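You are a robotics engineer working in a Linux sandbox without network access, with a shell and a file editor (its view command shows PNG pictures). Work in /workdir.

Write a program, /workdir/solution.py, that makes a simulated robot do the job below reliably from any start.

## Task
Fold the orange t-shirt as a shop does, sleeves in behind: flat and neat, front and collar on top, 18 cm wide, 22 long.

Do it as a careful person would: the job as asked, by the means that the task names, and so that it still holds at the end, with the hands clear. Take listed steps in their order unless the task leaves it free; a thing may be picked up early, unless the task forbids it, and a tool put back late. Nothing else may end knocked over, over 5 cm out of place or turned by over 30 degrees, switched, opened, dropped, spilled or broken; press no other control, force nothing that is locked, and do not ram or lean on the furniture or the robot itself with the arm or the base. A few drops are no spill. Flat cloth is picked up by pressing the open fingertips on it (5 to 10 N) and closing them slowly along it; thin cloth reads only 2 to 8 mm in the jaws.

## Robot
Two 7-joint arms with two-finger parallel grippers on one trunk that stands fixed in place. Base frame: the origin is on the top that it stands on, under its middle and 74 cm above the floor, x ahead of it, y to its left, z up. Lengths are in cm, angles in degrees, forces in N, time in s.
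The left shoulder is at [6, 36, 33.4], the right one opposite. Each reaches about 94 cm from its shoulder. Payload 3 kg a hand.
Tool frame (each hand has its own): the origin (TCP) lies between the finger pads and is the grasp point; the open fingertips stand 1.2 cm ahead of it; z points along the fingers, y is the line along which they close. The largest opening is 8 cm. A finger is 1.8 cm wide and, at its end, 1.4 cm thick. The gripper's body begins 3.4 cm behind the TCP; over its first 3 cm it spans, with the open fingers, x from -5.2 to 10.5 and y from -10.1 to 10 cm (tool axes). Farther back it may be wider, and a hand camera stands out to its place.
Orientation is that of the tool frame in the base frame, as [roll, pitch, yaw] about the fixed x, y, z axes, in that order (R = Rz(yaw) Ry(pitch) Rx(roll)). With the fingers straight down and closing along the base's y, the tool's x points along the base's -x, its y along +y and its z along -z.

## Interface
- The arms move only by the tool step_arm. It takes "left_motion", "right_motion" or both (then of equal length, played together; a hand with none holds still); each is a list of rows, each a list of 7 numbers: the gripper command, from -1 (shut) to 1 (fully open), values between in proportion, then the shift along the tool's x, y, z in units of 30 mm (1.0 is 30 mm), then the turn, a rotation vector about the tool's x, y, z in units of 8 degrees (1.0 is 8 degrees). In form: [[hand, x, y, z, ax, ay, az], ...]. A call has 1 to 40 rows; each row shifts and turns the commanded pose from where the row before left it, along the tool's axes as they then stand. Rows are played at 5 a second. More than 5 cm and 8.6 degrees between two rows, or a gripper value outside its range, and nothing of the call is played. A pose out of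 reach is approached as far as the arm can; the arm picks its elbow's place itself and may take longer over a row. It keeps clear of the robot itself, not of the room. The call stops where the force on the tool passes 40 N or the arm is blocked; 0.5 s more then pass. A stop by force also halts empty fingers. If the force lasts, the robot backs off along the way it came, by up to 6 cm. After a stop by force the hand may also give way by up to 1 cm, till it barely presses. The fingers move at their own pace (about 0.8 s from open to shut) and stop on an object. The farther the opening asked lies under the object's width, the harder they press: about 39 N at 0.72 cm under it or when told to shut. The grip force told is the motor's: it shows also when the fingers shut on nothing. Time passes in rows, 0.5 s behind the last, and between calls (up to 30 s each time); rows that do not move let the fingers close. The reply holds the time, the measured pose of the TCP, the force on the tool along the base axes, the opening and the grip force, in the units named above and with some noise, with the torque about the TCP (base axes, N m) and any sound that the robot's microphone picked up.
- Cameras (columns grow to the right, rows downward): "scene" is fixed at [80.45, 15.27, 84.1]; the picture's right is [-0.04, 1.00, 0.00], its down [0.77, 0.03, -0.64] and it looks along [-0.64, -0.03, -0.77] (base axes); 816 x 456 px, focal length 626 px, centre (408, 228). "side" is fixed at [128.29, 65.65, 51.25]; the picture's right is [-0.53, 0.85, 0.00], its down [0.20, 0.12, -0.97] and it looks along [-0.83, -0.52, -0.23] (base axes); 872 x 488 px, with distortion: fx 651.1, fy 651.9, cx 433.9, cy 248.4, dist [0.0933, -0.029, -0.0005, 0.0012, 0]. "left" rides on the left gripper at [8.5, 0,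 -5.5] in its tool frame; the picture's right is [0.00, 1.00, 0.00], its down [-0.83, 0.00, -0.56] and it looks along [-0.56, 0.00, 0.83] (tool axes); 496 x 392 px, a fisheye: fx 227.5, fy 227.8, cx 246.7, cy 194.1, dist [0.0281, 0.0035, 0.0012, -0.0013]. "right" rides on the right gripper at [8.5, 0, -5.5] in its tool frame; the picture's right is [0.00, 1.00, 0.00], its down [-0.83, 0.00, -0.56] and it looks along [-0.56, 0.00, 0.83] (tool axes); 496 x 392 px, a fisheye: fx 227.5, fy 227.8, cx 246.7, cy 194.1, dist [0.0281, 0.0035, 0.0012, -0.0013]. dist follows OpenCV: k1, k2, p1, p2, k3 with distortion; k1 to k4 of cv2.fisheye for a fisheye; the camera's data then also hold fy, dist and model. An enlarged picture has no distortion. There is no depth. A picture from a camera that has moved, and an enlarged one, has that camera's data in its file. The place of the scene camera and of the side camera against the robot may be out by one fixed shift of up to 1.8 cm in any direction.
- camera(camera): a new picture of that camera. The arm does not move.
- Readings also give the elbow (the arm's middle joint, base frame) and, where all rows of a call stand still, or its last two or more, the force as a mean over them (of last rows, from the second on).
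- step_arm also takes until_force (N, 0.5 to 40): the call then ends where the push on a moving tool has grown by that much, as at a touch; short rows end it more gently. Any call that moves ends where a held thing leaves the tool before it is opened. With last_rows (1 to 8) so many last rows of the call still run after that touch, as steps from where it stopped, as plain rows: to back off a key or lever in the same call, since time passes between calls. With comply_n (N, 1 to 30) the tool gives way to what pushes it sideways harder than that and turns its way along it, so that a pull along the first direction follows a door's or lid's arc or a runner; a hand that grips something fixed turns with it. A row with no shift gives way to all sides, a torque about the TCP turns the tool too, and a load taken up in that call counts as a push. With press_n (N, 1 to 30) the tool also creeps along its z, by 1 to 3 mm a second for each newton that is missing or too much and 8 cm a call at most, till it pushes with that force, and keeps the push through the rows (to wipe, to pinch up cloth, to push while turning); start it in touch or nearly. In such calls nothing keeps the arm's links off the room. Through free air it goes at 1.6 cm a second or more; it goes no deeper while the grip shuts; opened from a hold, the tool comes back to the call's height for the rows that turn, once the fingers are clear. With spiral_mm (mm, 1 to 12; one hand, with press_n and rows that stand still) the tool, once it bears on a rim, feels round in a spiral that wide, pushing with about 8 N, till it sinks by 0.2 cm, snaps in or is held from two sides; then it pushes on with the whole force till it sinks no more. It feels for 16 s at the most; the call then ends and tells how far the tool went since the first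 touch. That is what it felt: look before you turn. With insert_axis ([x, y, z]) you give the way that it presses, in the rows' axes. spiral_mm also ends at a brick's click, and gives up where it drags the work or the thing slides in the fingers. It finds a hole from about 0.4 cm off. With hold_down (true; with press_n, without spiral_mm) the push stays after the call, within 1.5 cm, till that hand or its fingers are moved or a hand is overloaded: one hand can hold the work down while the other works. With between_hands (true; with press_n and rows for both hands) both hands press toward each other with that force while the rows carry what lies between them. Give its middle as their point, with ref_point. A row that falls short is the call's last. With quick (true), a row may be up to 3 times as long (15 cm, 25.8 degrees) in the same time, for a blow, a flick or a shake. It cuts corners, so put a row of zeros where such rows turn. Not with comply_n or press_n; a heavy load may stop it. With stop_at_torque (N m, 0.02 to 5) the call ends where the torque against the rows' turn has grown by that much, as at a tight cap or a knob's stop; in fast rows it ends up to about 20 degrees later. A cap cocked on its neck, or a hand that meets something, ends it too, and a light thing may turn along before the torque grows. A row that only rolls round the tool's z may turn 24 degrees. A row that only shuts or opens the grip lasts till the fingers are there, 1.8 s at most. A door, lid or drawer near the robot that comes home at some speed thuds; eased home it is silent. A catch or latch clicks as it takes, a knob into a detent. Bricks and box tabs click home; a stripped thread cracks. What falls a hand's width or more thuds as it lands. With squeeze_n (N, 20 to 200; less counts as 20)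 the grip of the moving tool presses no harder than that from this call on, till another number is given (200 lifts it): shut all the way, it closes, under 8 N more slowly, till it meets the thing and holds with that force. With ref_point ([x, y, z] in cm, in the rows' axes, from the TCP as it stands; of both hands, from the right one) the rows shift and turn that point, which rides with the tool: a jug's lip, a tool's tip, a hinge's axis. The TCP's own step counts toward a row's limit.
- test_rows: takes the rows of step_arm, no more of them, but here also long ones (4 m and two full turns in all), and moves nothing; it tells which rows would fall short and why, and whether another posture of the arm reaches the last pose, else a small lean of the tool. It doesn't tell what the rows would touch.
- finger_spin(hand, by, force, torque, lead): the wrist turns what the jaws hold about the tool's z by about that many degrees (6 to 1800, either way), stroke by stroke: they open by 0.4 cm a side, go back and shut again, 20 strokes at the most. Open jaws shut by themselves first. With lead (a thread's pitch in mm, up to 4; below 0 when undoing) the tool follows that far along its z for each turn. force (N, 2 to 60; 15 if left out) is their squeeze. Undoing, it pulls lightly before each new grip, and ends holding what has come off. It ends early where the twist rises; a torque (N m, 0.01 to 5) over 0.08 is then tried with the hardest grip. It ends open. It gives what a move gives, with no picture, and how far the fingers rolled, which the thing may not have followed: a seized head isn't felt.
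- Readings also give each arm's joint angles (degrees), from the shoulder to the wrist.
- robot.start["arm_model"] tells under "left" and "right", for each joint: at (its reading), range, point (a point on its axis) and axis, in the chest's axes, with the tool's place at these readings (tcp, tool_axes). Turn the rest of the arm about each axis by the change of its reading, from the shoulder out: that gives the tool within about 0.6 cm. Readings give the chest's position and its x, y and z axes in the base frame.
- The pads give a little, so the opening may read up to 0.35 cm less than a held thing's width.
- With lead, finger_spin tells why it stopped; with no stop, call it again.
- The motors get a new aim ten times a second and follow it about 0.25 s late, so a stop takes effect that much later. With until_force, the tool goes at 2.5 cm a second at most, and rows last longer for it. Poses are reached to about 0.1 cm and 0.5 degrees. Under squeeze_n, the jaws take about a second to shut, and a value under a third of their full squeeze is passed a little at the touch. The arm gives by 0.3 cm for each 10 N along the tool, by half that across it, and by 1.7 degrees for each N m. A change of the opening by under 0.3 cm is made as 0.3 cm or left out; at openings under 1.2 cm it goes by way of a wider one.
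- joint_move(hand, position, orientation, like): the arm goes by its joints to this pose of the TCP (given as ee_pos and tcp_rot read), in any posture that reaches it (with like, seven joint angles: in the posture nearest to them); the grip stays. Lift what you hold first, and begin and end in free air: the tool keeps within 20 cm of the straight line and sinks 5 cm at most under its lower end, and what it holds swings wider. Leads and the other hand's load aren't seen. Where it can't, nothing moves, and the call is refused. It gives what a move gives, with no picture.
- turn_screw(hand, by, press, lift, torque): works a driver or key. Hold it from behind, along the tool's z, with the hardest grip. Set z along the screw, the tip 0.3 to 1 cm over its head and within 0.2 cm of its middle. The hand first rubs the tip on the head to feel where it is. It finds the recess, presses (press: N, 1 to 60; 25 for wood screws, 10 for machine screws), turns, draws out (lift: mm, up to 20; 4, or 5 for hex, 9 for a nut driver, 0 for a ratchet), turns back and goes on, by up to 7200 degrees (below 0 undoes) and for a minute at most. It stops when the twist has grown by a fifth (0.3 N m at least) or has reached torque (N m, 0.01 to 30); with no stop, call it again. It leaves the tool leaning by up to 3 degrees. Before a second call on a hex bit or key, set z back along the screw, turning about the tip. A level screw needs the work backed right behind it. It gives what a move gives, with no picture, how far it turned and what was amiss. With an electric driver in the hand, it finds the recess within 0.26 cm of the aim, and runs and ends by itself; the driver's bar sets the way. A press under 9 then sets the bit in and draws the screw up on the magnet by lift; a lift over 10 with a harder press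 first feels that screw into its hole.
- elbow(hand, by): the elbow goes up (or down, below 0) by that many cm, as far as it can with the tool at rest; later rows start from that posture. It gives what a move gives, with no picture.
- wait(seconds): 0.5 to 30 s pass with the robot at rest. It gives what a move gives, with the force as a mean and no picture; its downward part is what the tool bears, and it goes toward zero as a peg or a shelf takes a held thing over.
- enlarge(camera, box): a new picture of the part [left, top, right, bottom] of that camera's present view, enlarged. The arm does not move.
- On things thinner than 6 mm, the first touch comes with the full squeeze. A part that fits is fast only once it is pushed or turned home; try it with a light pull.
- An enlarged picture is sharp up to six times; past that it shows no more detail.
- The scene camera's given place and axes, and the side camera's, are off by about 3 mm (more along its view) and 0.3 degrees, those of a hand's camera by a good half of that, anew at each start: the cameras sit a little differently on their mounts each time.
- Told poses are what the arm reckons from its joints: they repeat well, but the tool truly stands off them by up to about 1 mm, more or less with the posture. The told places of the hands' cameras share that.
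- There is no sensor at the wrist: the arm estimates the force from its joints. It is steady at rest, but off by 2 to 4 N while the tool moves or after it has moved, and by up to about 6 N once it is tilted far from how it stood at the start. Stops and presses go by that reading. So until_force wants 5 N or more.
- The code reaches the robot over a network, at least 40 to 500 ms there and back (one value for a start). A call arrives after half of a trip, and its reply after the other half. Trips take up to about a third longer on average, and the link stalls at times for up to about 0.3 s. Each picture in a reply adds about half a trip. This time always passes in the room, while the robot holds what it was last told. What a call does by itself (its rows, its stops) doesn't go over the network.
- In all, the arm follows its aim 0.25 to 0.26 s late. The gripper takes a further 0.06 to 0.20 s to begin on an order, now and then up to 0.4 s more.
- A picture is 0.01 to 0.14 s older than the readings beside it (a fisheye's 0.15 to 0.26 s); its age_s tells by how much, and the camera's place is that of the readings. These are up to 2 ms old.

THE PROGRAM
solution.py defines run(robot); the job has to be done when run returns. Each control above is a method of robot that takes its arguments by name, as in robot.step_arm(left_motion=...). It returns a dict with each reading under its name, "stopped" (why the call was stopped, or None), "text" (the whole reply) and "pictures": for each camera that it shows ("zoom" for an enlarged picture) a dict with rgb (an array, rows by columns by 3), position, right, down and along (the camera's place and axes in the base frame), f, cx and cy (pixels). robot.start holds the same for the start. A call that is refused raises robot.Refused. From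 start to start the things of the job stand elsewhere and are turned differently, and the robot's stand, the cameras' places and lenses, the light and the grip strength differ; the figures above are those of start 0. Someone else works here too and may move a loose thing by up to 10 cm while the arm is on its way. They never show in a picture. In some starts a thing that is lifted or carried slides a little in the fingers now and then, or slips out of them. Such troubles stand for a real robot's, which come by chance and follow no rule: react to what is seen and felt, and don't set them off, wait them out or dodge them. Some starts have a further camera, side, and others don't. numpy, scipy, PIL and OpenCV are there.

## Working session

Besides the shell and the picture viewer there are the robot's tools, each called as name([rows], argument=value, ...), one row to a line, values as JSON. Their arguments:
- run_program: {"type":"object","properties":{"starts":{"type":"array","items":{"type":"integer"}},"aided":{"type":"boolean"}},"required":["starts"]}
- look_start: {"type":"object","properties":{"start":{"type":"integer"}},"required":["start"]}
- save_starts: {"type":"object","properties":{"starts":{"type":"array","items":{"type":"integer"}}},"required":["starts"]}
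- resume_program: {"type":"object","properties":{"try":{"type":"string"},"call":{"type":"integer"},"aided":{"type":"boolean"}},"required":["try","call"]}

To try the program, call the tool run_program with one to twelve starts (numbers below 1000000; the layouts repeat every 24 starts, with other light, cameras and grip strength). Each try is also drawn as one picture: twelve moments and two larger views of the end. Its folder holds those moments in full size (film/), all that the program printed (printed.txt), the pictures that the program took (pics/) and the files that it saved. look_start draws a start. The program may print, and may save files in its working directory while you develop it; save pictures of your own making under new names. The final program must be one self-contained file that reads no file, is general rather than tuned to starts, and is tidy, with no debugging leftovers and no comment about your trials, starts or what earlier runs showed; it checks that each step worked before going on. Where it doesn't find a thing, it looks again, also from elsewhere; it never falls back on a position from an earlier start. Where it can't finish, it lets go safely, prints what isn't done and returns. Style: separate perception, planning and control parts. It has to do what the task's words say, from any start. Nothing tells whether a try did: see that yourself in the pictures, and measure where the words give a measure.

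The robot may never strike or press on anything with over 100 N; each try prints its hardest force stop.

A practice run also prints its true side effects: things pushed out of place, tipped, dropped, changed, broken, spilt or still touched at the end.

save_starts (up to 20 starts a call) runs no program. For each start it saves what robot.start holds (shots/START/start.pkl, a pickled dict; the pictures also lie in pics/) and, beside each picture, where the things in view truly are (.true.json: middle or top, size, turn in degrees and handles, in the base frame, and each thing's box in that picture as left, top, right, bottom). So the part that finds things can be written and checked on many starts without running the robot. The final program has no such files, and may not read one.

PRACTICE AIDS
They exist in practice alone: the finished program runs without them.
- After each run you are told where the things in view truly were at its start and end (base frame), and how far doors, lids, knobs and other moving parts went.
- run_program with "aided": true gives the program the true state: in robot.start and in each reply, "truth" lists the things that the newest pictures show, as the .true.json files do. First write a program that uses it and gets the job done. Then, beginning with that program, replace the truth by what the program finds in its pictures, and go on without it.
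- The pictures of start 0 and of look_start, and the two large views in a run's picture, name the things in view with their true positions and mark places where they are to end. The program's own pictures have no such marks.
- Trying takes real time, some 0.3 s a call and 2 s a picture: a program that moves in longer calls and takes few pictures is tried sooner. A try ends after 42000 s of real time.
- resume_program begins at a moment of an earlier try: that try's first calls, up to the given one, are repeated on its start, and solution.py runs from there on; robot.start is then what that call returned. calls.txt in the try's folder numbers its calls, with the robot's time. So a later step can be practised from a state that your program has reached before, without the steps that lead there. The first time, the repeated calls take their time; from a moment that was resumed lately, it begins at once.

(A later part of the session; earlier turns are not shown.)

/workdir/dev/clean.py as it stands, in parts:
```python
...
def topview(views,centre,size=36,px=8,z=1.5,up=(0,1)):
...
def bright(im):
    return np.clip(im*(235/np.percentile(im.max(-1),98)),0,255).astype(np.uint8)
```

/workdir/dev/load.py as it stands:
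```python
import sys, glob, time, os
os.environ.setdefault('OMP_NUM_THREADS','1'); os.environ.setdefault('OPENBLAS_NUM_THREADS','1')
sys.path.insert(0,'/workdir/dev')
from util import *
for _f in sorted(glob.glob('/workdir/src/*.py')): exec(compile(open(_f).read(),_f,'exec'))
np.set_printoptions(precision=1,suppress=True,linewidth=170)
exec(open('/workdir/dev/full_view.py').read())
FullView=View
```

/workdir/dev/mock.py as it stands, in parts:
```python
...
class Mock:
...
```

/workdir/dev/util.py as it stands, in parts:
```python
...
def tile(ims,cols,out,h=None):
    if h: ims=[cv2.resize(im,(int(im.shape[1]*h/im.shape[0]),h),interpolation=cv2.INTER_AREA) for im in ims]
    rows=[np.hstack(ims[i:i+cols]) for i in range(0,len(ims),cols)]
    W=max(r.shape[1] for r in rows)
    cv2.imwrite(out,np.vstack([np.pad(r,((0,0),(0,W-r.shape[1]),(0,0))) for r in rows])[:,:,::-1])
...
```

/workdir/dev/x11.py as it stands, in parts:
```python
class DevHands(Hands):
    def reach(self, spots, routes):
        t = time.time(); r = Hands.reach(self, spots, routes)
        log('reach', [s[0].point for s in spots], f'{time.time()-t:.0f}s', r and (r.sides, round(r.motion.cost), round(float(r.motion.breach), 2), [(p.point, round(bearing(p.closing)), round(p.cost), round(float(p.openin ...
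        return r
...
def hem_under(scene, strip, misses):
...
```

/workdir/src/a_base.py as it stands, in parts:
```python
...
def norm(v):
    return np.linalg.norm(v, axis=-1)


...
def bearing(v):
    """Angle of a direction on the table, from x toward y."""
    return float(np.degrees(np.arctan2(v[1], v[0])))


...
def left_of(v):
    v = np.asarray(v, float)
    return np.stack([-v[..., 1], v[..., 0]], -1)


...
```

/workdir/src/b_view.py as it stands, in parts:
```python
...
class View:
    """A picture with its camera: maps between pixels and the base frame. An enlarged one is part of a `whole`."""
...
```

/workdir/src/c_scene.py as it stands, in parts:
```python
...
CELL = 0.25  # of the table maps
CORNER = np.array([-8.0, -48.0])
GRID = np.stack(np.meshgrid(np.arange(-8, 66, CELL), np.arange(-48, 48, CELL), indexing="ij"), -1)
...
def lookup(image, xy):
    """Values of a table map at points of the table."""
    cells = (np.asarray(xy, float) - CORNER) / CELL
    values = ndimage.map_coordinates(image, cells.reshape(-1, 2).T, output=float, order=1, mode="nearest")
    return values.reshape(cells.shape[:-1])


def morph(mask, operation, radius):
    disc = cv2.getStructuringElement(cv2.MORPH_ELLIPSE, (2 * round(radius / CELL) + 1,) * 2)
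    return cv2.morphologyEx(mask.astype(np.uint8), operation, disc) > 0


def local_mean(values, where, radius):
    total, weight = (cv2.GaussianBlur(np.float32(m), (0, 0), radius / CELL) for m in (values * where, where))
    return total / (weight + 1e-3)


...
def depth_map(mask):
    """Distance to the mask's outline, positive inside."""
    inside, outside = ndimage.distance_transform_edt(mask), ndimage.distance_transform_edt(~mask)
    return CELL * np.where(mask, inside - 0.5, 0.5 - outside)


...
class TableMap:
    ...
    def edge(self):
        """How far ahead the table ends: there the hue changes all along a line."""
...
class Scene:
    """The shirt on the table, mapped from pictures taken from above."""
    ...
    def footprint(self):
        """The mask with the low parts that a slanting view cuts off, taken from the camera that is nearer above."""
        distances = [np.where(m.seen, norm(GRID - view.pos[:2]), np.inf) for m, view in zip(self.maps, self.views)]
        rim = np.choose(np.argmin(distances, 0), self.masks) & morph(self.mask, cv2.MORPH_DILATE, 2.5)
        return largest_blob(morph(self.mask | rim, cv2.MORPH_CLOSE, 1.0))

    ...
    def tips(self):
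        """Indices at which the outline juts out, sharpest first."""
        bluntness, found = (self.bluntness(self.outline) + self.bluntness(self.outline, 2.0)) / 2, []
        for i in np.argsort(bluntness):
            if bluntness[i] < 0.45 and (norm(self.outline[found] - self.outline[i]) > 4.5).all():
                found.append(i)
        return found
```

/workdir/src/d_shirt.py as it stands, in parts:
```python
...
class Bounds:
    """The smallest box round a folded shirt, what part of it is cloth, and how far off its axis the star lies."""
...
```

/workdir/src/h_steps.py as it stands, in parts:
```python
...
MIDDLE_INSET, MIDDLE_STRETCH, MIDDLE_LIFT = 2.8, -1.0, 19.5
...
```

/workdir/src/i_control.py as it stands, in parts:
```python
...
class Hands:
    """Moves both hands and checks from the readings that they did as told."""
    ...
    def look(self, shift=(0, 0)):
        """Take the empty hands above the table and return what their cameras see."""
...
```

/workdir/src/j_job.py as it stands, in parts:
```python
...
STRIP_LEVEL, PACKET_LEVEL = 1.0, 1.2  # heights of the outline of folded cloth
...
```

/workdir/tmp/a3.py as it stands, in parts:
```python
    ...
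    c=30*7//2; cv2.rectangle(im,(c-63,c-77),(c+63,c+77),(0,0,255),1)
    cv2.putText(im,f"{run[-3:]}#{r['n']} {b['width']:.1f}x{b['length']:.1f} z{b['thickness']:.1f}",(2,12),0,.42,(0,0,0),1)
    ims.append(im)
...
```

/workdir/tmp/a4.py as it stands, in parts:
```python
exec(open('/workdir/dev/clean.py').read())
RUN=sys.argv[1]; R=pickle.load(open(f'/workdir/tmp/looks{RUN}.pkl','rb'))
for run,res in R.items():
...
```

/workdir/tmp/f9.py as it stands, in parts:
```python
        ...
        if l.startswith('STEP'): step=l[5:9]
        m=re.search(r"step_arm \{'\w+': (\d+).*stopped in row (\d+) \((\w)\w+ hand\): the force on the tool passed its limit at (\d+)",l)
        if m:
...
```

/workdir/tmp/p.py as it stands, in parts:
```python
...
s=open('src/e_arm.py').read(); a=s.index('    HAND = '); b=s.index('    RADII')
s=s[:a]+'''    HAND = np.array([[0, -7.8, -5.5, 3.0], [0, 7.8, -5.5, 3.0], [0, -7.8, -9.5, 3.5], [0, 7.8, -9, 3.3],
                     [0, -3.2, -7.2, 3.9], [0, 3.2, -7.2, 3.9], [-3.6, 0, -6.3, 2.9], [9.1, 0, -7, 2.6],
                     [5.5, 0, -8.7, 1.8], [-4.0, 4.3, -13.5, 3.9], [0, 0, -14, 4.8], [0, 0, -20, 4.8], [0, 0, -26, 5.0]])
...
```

View /workdir/tmp/s.jpg

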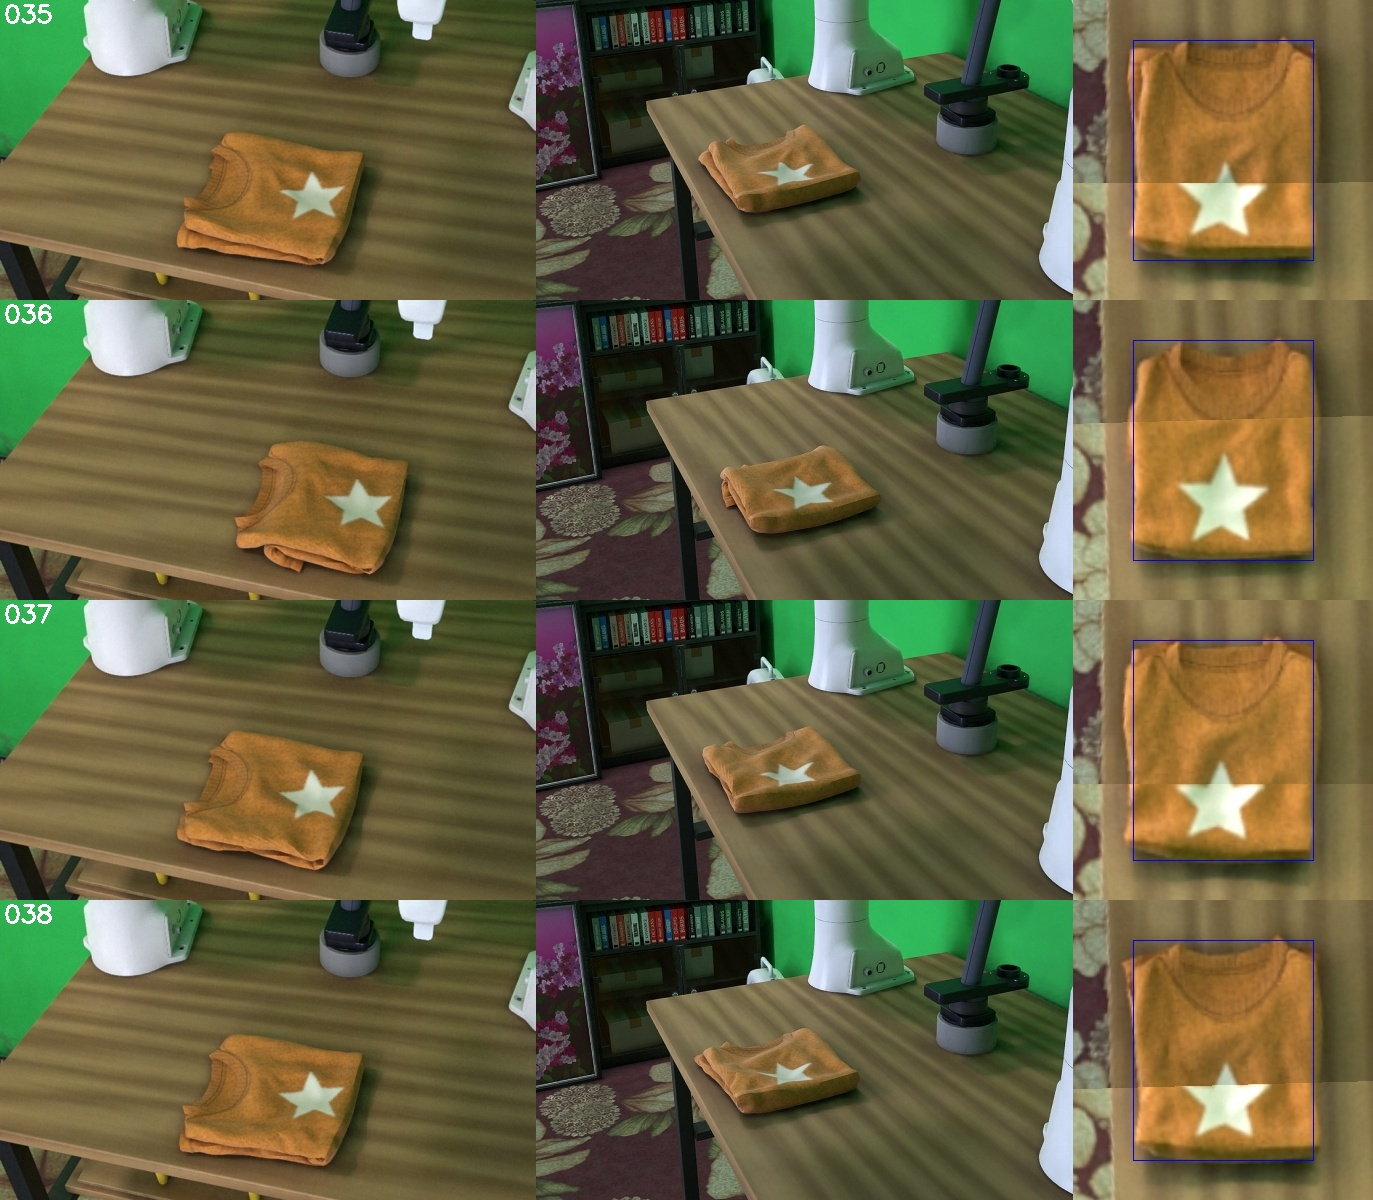

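```bash
cd /workdir
for d in runs/029_* runs/027_*; do grep -A2 'stop=[^N]' $d/log.txt | grep -A2 'passed its limit' | grep -v '^--' | sed -e 's/(the readings.*//' -e 's/q=.*//' -e 's/real=[0-9]* T=[0-9]*//' -e "s/'//g" -e 's/_motion//g' -e 's/the force on the tool passed its limit//'| tr -s ' ' | tr '\n' ' ' | sed 's/ #/\n#/g' | sed "s/^#/${d##*t} #/" | cut -c1-230; echo; done | grep -v '^ *$' | head -50
```

```text
204 #55 step_arm {left: 3, right: 3} t=131.8 stop=stopped in row 1 (right hand): at 48 N   l p=[34.15, 19.55, 1.78] F=[-0.7, 0.9, 1.7] w=2.21   r p=[29.78, -13.3, 1.58] F=[-0.5, -0.5, 5.4] w=1.46  
209 #77 step_arm {left: 1, right: 1} t=179.1 stop=stopped in row 1 (left hand): at 47 N   l p=[16.94, 8.99, 1.58] F=[-0.9, -2.0, 10.5] w=6.27   r p=[14.99, -11.49, 1.52] F=[-0.4, 1.2, 0.7] w=6.3  
209 #137 step_arm {left: 3, right: 3} t=312.2 stop=stopped in row 1 (left hand): at 54 N   l p=[38.35, 24.28, 1.76] F=[-0.7, 0.4, 2.0] w=0.36   r p=[40.19, -9.21, 1.6] F=[1.0, -1.1, 1.1] w=0.63  
210 #110 step_arm {left: 3, right: 3} t=276.5 stop=stopped in row 1 (left hand): at 49 N   l p=[21.28, 12.96, 1.53] F=[-0.9, -2.5, 5.6] w=0.34   r p=[20.85, -13.05, 1.55] F=[-0.3, 1.5, 2.0] w=0.57  
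210 #270 step_arm {left: 3, right: 3} t=622.2 stop=stopped in row 1 (right hand): at 58 N   l p=[38.89, -16.13, 1.66] F=[-1.3, -0.2, 0.7] w=2.83   r p=[25.75, -17.9, 1.78] F=[-0.1, 3.5, 14.0] w=0.26  
216 #193 step_arm {left: 3, right: 3} t=522.7 stop=stopped in row 1 (right hand): at 47 N   l p=[31.87, 23.51, 1.88] F=[1.4, 3.3, 4.2] w=0.38   r p=[31.68, -10.0, 1.6] F=[-0.1, 0.7, 2.9] w=0.3  
168 #38 step_arm {left: 3, right: 3} t=90.3 stop=stopped in row 2 (right hand): at 60 N   l p=[40.12, -23.39, 2.5] F=[-0.4, 1.0, 0.2] w=3.5   r p=[9.8, -22.02, 2.61] F=[0.3, 1.9, 2.4] w=3.55  
171 #242 step_arm {left: 4, right: 4} t=537.9 stop=stopped in row 1 (left hand): at 55 N   l p=[18.55, 21.37, 2.72] F=[5.2, -0.3, 1.5] w=3.54   r p=[38.17, 22.29, 2.78] F=[-1.7, 0.2, 1.5] w=3.54  
181 #253 step_arm {left: 3, right: 3} t=627.7 stop=stopped in row 1 (left hand): at 62 N   l p=[34.1, 20.13, 1.82] F=[-1.8, -1.4, 1.6] w=0.32   r p=[36.55, -13.49, 1.62] F=[-0.4, -0.4, 1.7] w=0.38  
```

```bash
cd /workdir; cat > tmp/a6.py <<'EOF'
# reach test of the cross fold on all real strips of a clean run
exec(open('/workdir/dev/mock.py').read()); exec(open('/workdir/dev/clean.py').read().split('\n',2)[2])
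from multiprocessing import Pool
R=pickle.load(open('/workdir/tmp/looks030.pkl','rb'))
if len(sys.argv)>1: exec(sys.argv[1])
def one(a):
    run,r=a
    h=Hands(Mock(256,[(np.array([[20,0],[40,0],[30,10.]]),np.zeros((5,2)))])); h.look()
    sc=Scene([View(pic(r['l'])),View(pic(r['r']))],STRIP_LEVEL,r['edge']); b=Bounds(**r['b'])
    spots,routes=hem_under(sc,b,0)
    k=h.reach(spots,lambda p:[x for x in routes(p) if x[-1].tips[:,0].max()<sc.edge-.5]) if all(spots) else None
    return f"{run[-3:]}#{r['n']} w{b.width:.1f} up{bearing(b.up):.0f} "+(f"cost {k.motion.cost:.0f} breach {k.motion.breach:.2f} span {norm(k.pinches[0].point-k.pinches[1].point):.1f} pc {[round(p.cost) for p in k.pinches]}" if k else f"NONE {[len(s) for s in spots]} {[s[0].point for s in spots if s]}")
with Pool(2) as p: print('\n'.join(p.map(one,[(run,r) for run,res in R.items() for r in res if r['kind']=='strip'])))
EOF
time python3 tmp/a6.py
```

```text
240#317 w19.7 up-90 cost 7 breach 0.11 span 12.0 pc [0, 0]
240#468 w18.4 up-92 cost 10 breach 0.18 span 11.3 pc [0, 0]
240#681 w17.3 up90 cost 6 breach 0.13 span 10.0 pc [0, 8]
242#114 w17.9 up-90 cost 11 breach 0.08 span 9.5 pc [0, 0]
242#216 w17.5 up91 cost 3 breach 0.07 span 10.5 pc [0, 0]
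243#132 w16.9 up-90 cost 15 breach 0.41 span 8.2 pc [0, 0]
243#250 w17.7 up90 cost 5 breach 0.10 span 10.5 pc [0, 0]
245#154 w17.2 up-88 cost 15 breach 0.19 span 9.2 pc [0, 0]
245#161 w17.1 up-88 cost 8 breach 0.21 span 9.2 pc [0, 0]
245#287 w17.1 up-90 cost 4 breach 0.05 span 8.7 pc [8, 0]
248#73 w18.2 up90 cost 5 breach 0.12 span 10.2 pc [0, 0]
251#190 w18.7 up-88 cost 3 breach 0.05 span 9.0 pc [8, 0]
251#302 w18.5 up90 cost 4 breach 0.06 span 9.8 pc [0, 0]
251#470 w16.9 up90 cost 6 breach 0.07 span 9.0 pc [0, 0]
251#579 w17.7 up-90 cost 5 breach 0.09 span 9.5 pc [0, 0]
253#95 w17.5 up-90 cost 21 breach 0.54 span 8.8 pc [0, 0]
254#96 w17.3 up-90 cost 22 breach 0.31 span 9.8 pc [0, 0]
254#395 w17.1 up-88 NONE [15, 15] [array([28. , -1.7]), array([34.3, -1.4])]
254#490 w17.4 up-88 cost 7 breach 0.11 span 9.5 pc [0, 0]
254#599 w16.8 up-88 NONE [15, 12] [array([28.1, -1.8]), array([32.9, -1.7])]
254#733 w22.4 up-91 cost 12 breach 0.11 span 10.0 pc [0, 0]
256#113 w17.2 up-90 cost 16 breach 0.49 span 10.8 pc [0, 0]
256#329 w17.6 up-90 NONE [15, 15] [array([28. , -0.6]), array([34. , -0.5])]
256#447 w17.5 up-90 cost 15 breach 0.15 span 10.0 pc [0, 0]
259#115 w18.5 up-86 cost 17 breach 0.24 span 8.5 pc [0, 0]
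259#363 w17.4 up-90 cost 18 breach 0.22 span 9.8 pc [0, 0]
261#95 w17.9 up-89 cost 26 breach 0.32 span 10.2 pc [0, 0]
261#231 w17.1 up-90 cost 15 breach 0.29 span 9.2 pc [0, 0]
261#323 w18.5 up90 cost 3 breach 0.09 span 11.2 pc [0, 0]
262#72 w19.3 up90 cost 4 breach 0.20 span 11.0 pc [0, 0]
262#362 w18.8 up-90 cost 12 breach 0.13 span 10.5 pc [0, 0]
262#488 w18.3 up-88 cost 14 breach 0.54 span 10.8 pc [0, 0]
262#786 w19.5 up-90 cost 12 breach 0.22 span 10.8 pc [0, 0]
real	0m30.305s
user	0m51.570s
sys	0m3.920s
```

```bash
cd /workdir; cat > tmp/a7.py <<'EOF'
exec(open('/workdir/dev/clean.py').read())
RUN=sys.argv[1]; R=pickle.load(open(f'/workdir/tmp/looks{RUN}.pkl','rb'))
ims=[]; W=[]
for run,res in R.items():
  for r in res:
    if r['kind']!='strip': continue
    b=r['b']; views=[View(pic(r['l'])),View(pic(r['r']))]; sc=Scene(views,STRIP_LEVEL,r['edge'])
    im=bright(topview(views,b['middle'],50,6,1.0,b['up']))[:,150-68:150+68].copy()
    loc=lambda p:np.c_[68+6*(p-b['middle'])@-left_of(b['up']),150-6*(p-b['middle'])@b['up']].astype(np.int32)
    cv2.polylines(im,[loc(sc.outline)],True,(0,0,255),1)
    cv2.putText(im,f"{run[-3:]}#{r['n']} {b['width']:.1f}",(2,12),0,.42,(0,0,0),1)
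    ims.append(im)
    fp=depth_map(sc.footprint()); ac=left_of(b['up'])*np.sign(left_of(b['up'])[0]); u=np.arange(-13,13,.1)
    row=[]
    for v in (-17,-10,-3,3,10,16):
        m=lookup(fp,b['middle']+v*b['up']+u[:,None]*ac)>0; row+= [u[m].min(),u[m].max()] if m.any() else [np.nan]*2
    W.append(row)
W=np.array(W); print('inner',np.nanmedian(W[:,::2],0),'outer',np.nanmedian(W[:,1::2],0),'width',np.nanmedian(W[:,1::2]-W[:,::2],0))
tile(ims,11,'/workdir/tmp/s.jpg')
EOF
python3 tmp/a7.py 030
```

```text
inner [-8.3 -8.6 -8.5 -8.2 -8.  -7.9] outer [8.5 8.4 8.  8.  8.2 8.5] width [16.7 16.9 16.6 16.1 16.1 16.2]
```

View /workdir/tmp/s.jpg

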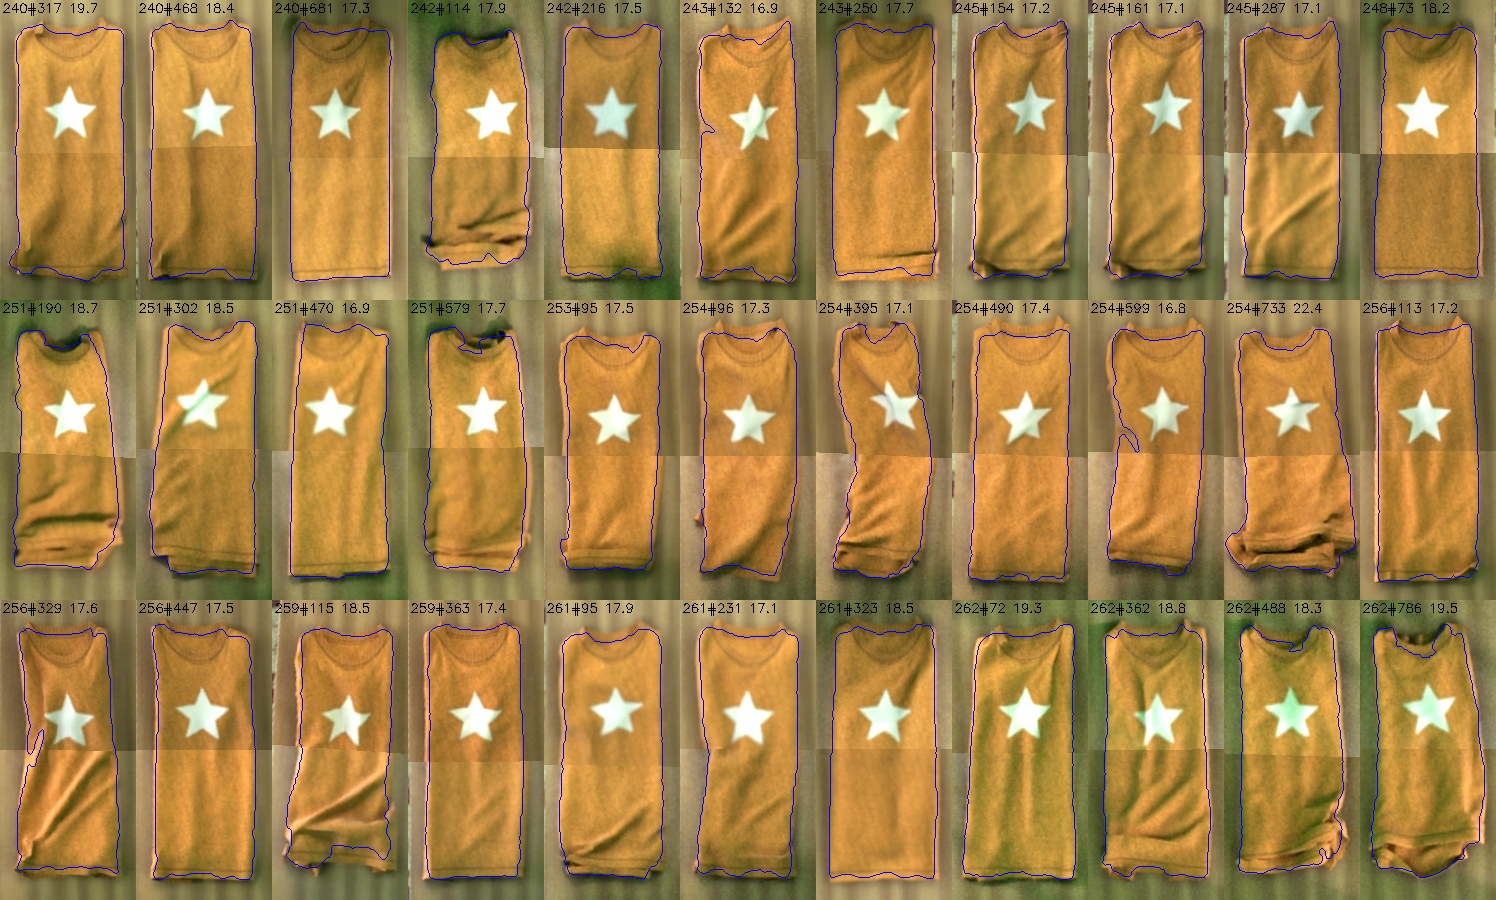

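```bash
cd /workdir; cat > tmp/a8.py <<'EOF'
exec(open('/workdir/dev/clean.py').read())
R=pickle.load(open('/workdir/tmp/looks030.pkl','rb')); ims=[]
for key in sys.argv[1:]:
    s,n=key.split('#'); r=[r for r in R['030_start'+s] if r['n']==int(n)][0]; b=r['b']
    views=[View(pic(r['l'])),View(pic(r['r']))]; sc=Scene(views,STRIP_LEVEL,r['edge'])
    i,j=((b['middle']-CORNER)/CELL).astype(int); cut=lambda a:cv2.resize(np.ascontiguousarray(a[i-56:i+56,j-100:j+100]),None,fx=1.9,fy=1.9,interpolation=1)
    fp=sc.footprint(); edge=lambda m:cut(np.uint8(m)*255)>127
    def mark(im,m,c):
        e=edge(m); im[e&~ndimage.binary_erosion(e)]=c; return im
    for m in sc.maps:
        ims.append(mark(bright(cut(np.exp(m.light)-4)),fp,(0,0,255)))
        ims.append(cv2.applyColorMap(np.uint8(np.clip(cut(m.warmth)*170+40,0,255)),cv2.COLORMAP_JET)[...,::-1].copy())
tile(ims,4,'/workdir/tmp/s.jpg')
EOF
python3 tmp/a8.py 254#599 256#329 256#113 243#132 253#95
```

```text
(no output)
```

View /workdir/tmp/s.jpg

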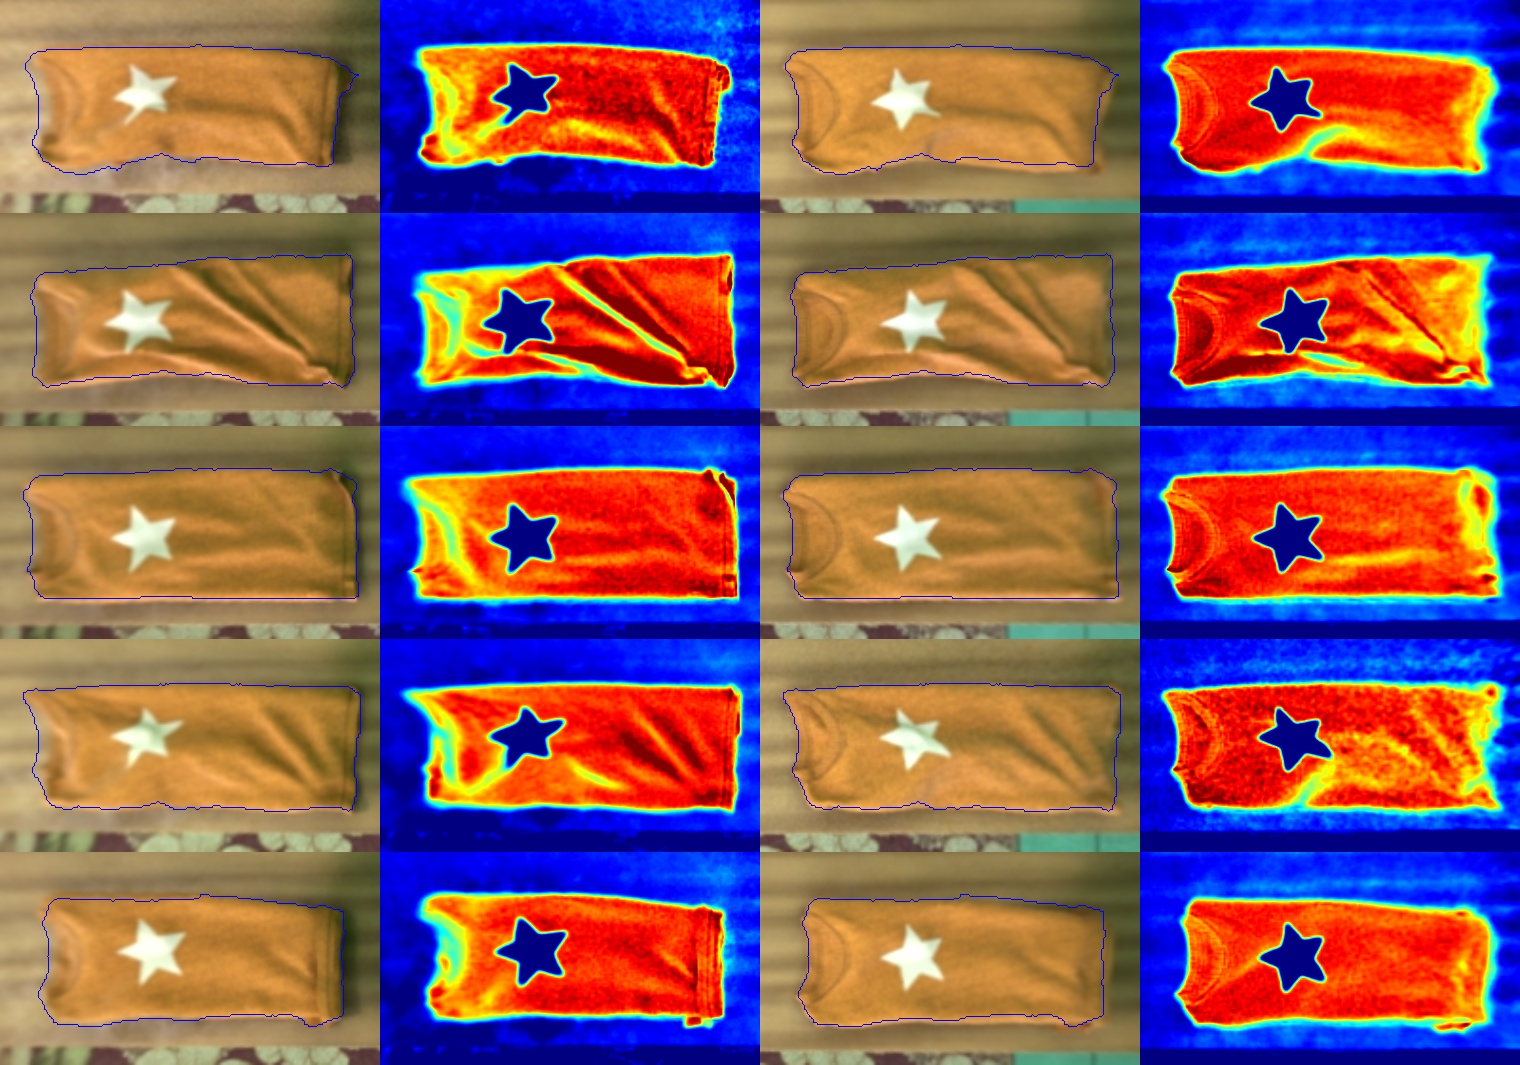

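```bash
cd /workdir; cat > tmp/a9.py <<'EOF'
exec(open('/workdir/dev/clean.py').read())
R=pickle.load(open('/workdir/tmp/looks030.pkl','rb')); ims=[]
def reddish(m,mask,edge):
    red=m.light[...,0]-m.light[...,1]
    bare=m.seen&(GRID[...,0]<edge-1)&morph(mask,cv2.MORPH_DILATE,8)&~morph(mask,cv2.MORPH_DILATE,2.5)
    table,cloth=local_mean(red,bare,4.0),np.median(red[mask&m.seen])
    return (red-table)/(cloth-np.median(red[bare]))
for key in sys.argv[1:]:
    s,n=key.split('#'); r=[r for r in R['030_start'+s] if r['n']==int(n)][0]; b=r['b']
    views=[View(pic(r['l'])),View(pic(r['r']))]; sc=Scene(views,STRIP_LEVEL,r['edge'])
    i,j=((b['middle']-CORNER)/CELL).astype(int); cut=lambda a:cv2.resize(np.ascontiguousarray(a[i-56:i+56,j-100:j+100]),None,fx=1.9,fy=1.9,interpolation=1)
    fp=sc.footprint(); edge=lambda m:cut(np.uint8(m)*255)>127
    def mark(im,m,c):
        e=edge(m); im[e&~ndimage.binary_erosion(e)]=c; return im
    for m in sc.maps:
        red=reddish(m,sc.mask,sc.edge)
        ims.append(mark(bright(cut(np.exp(m.light)-4)),(red>.5)|fp,(0,0,255)))
        ims.append(cv2.applyColorMap(np.uint8(np.clip(cut(red)*170+40,0,255)),cv2.COLORMAP_JET)[...,::-1].copy())
tile(ims,4,'/workdir/tmp/s.jpg')
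EOF
python3 tmp/a9.py 254#599 256#329 256#113 251#579 262#488 240#468
```

```text
(no output)
```

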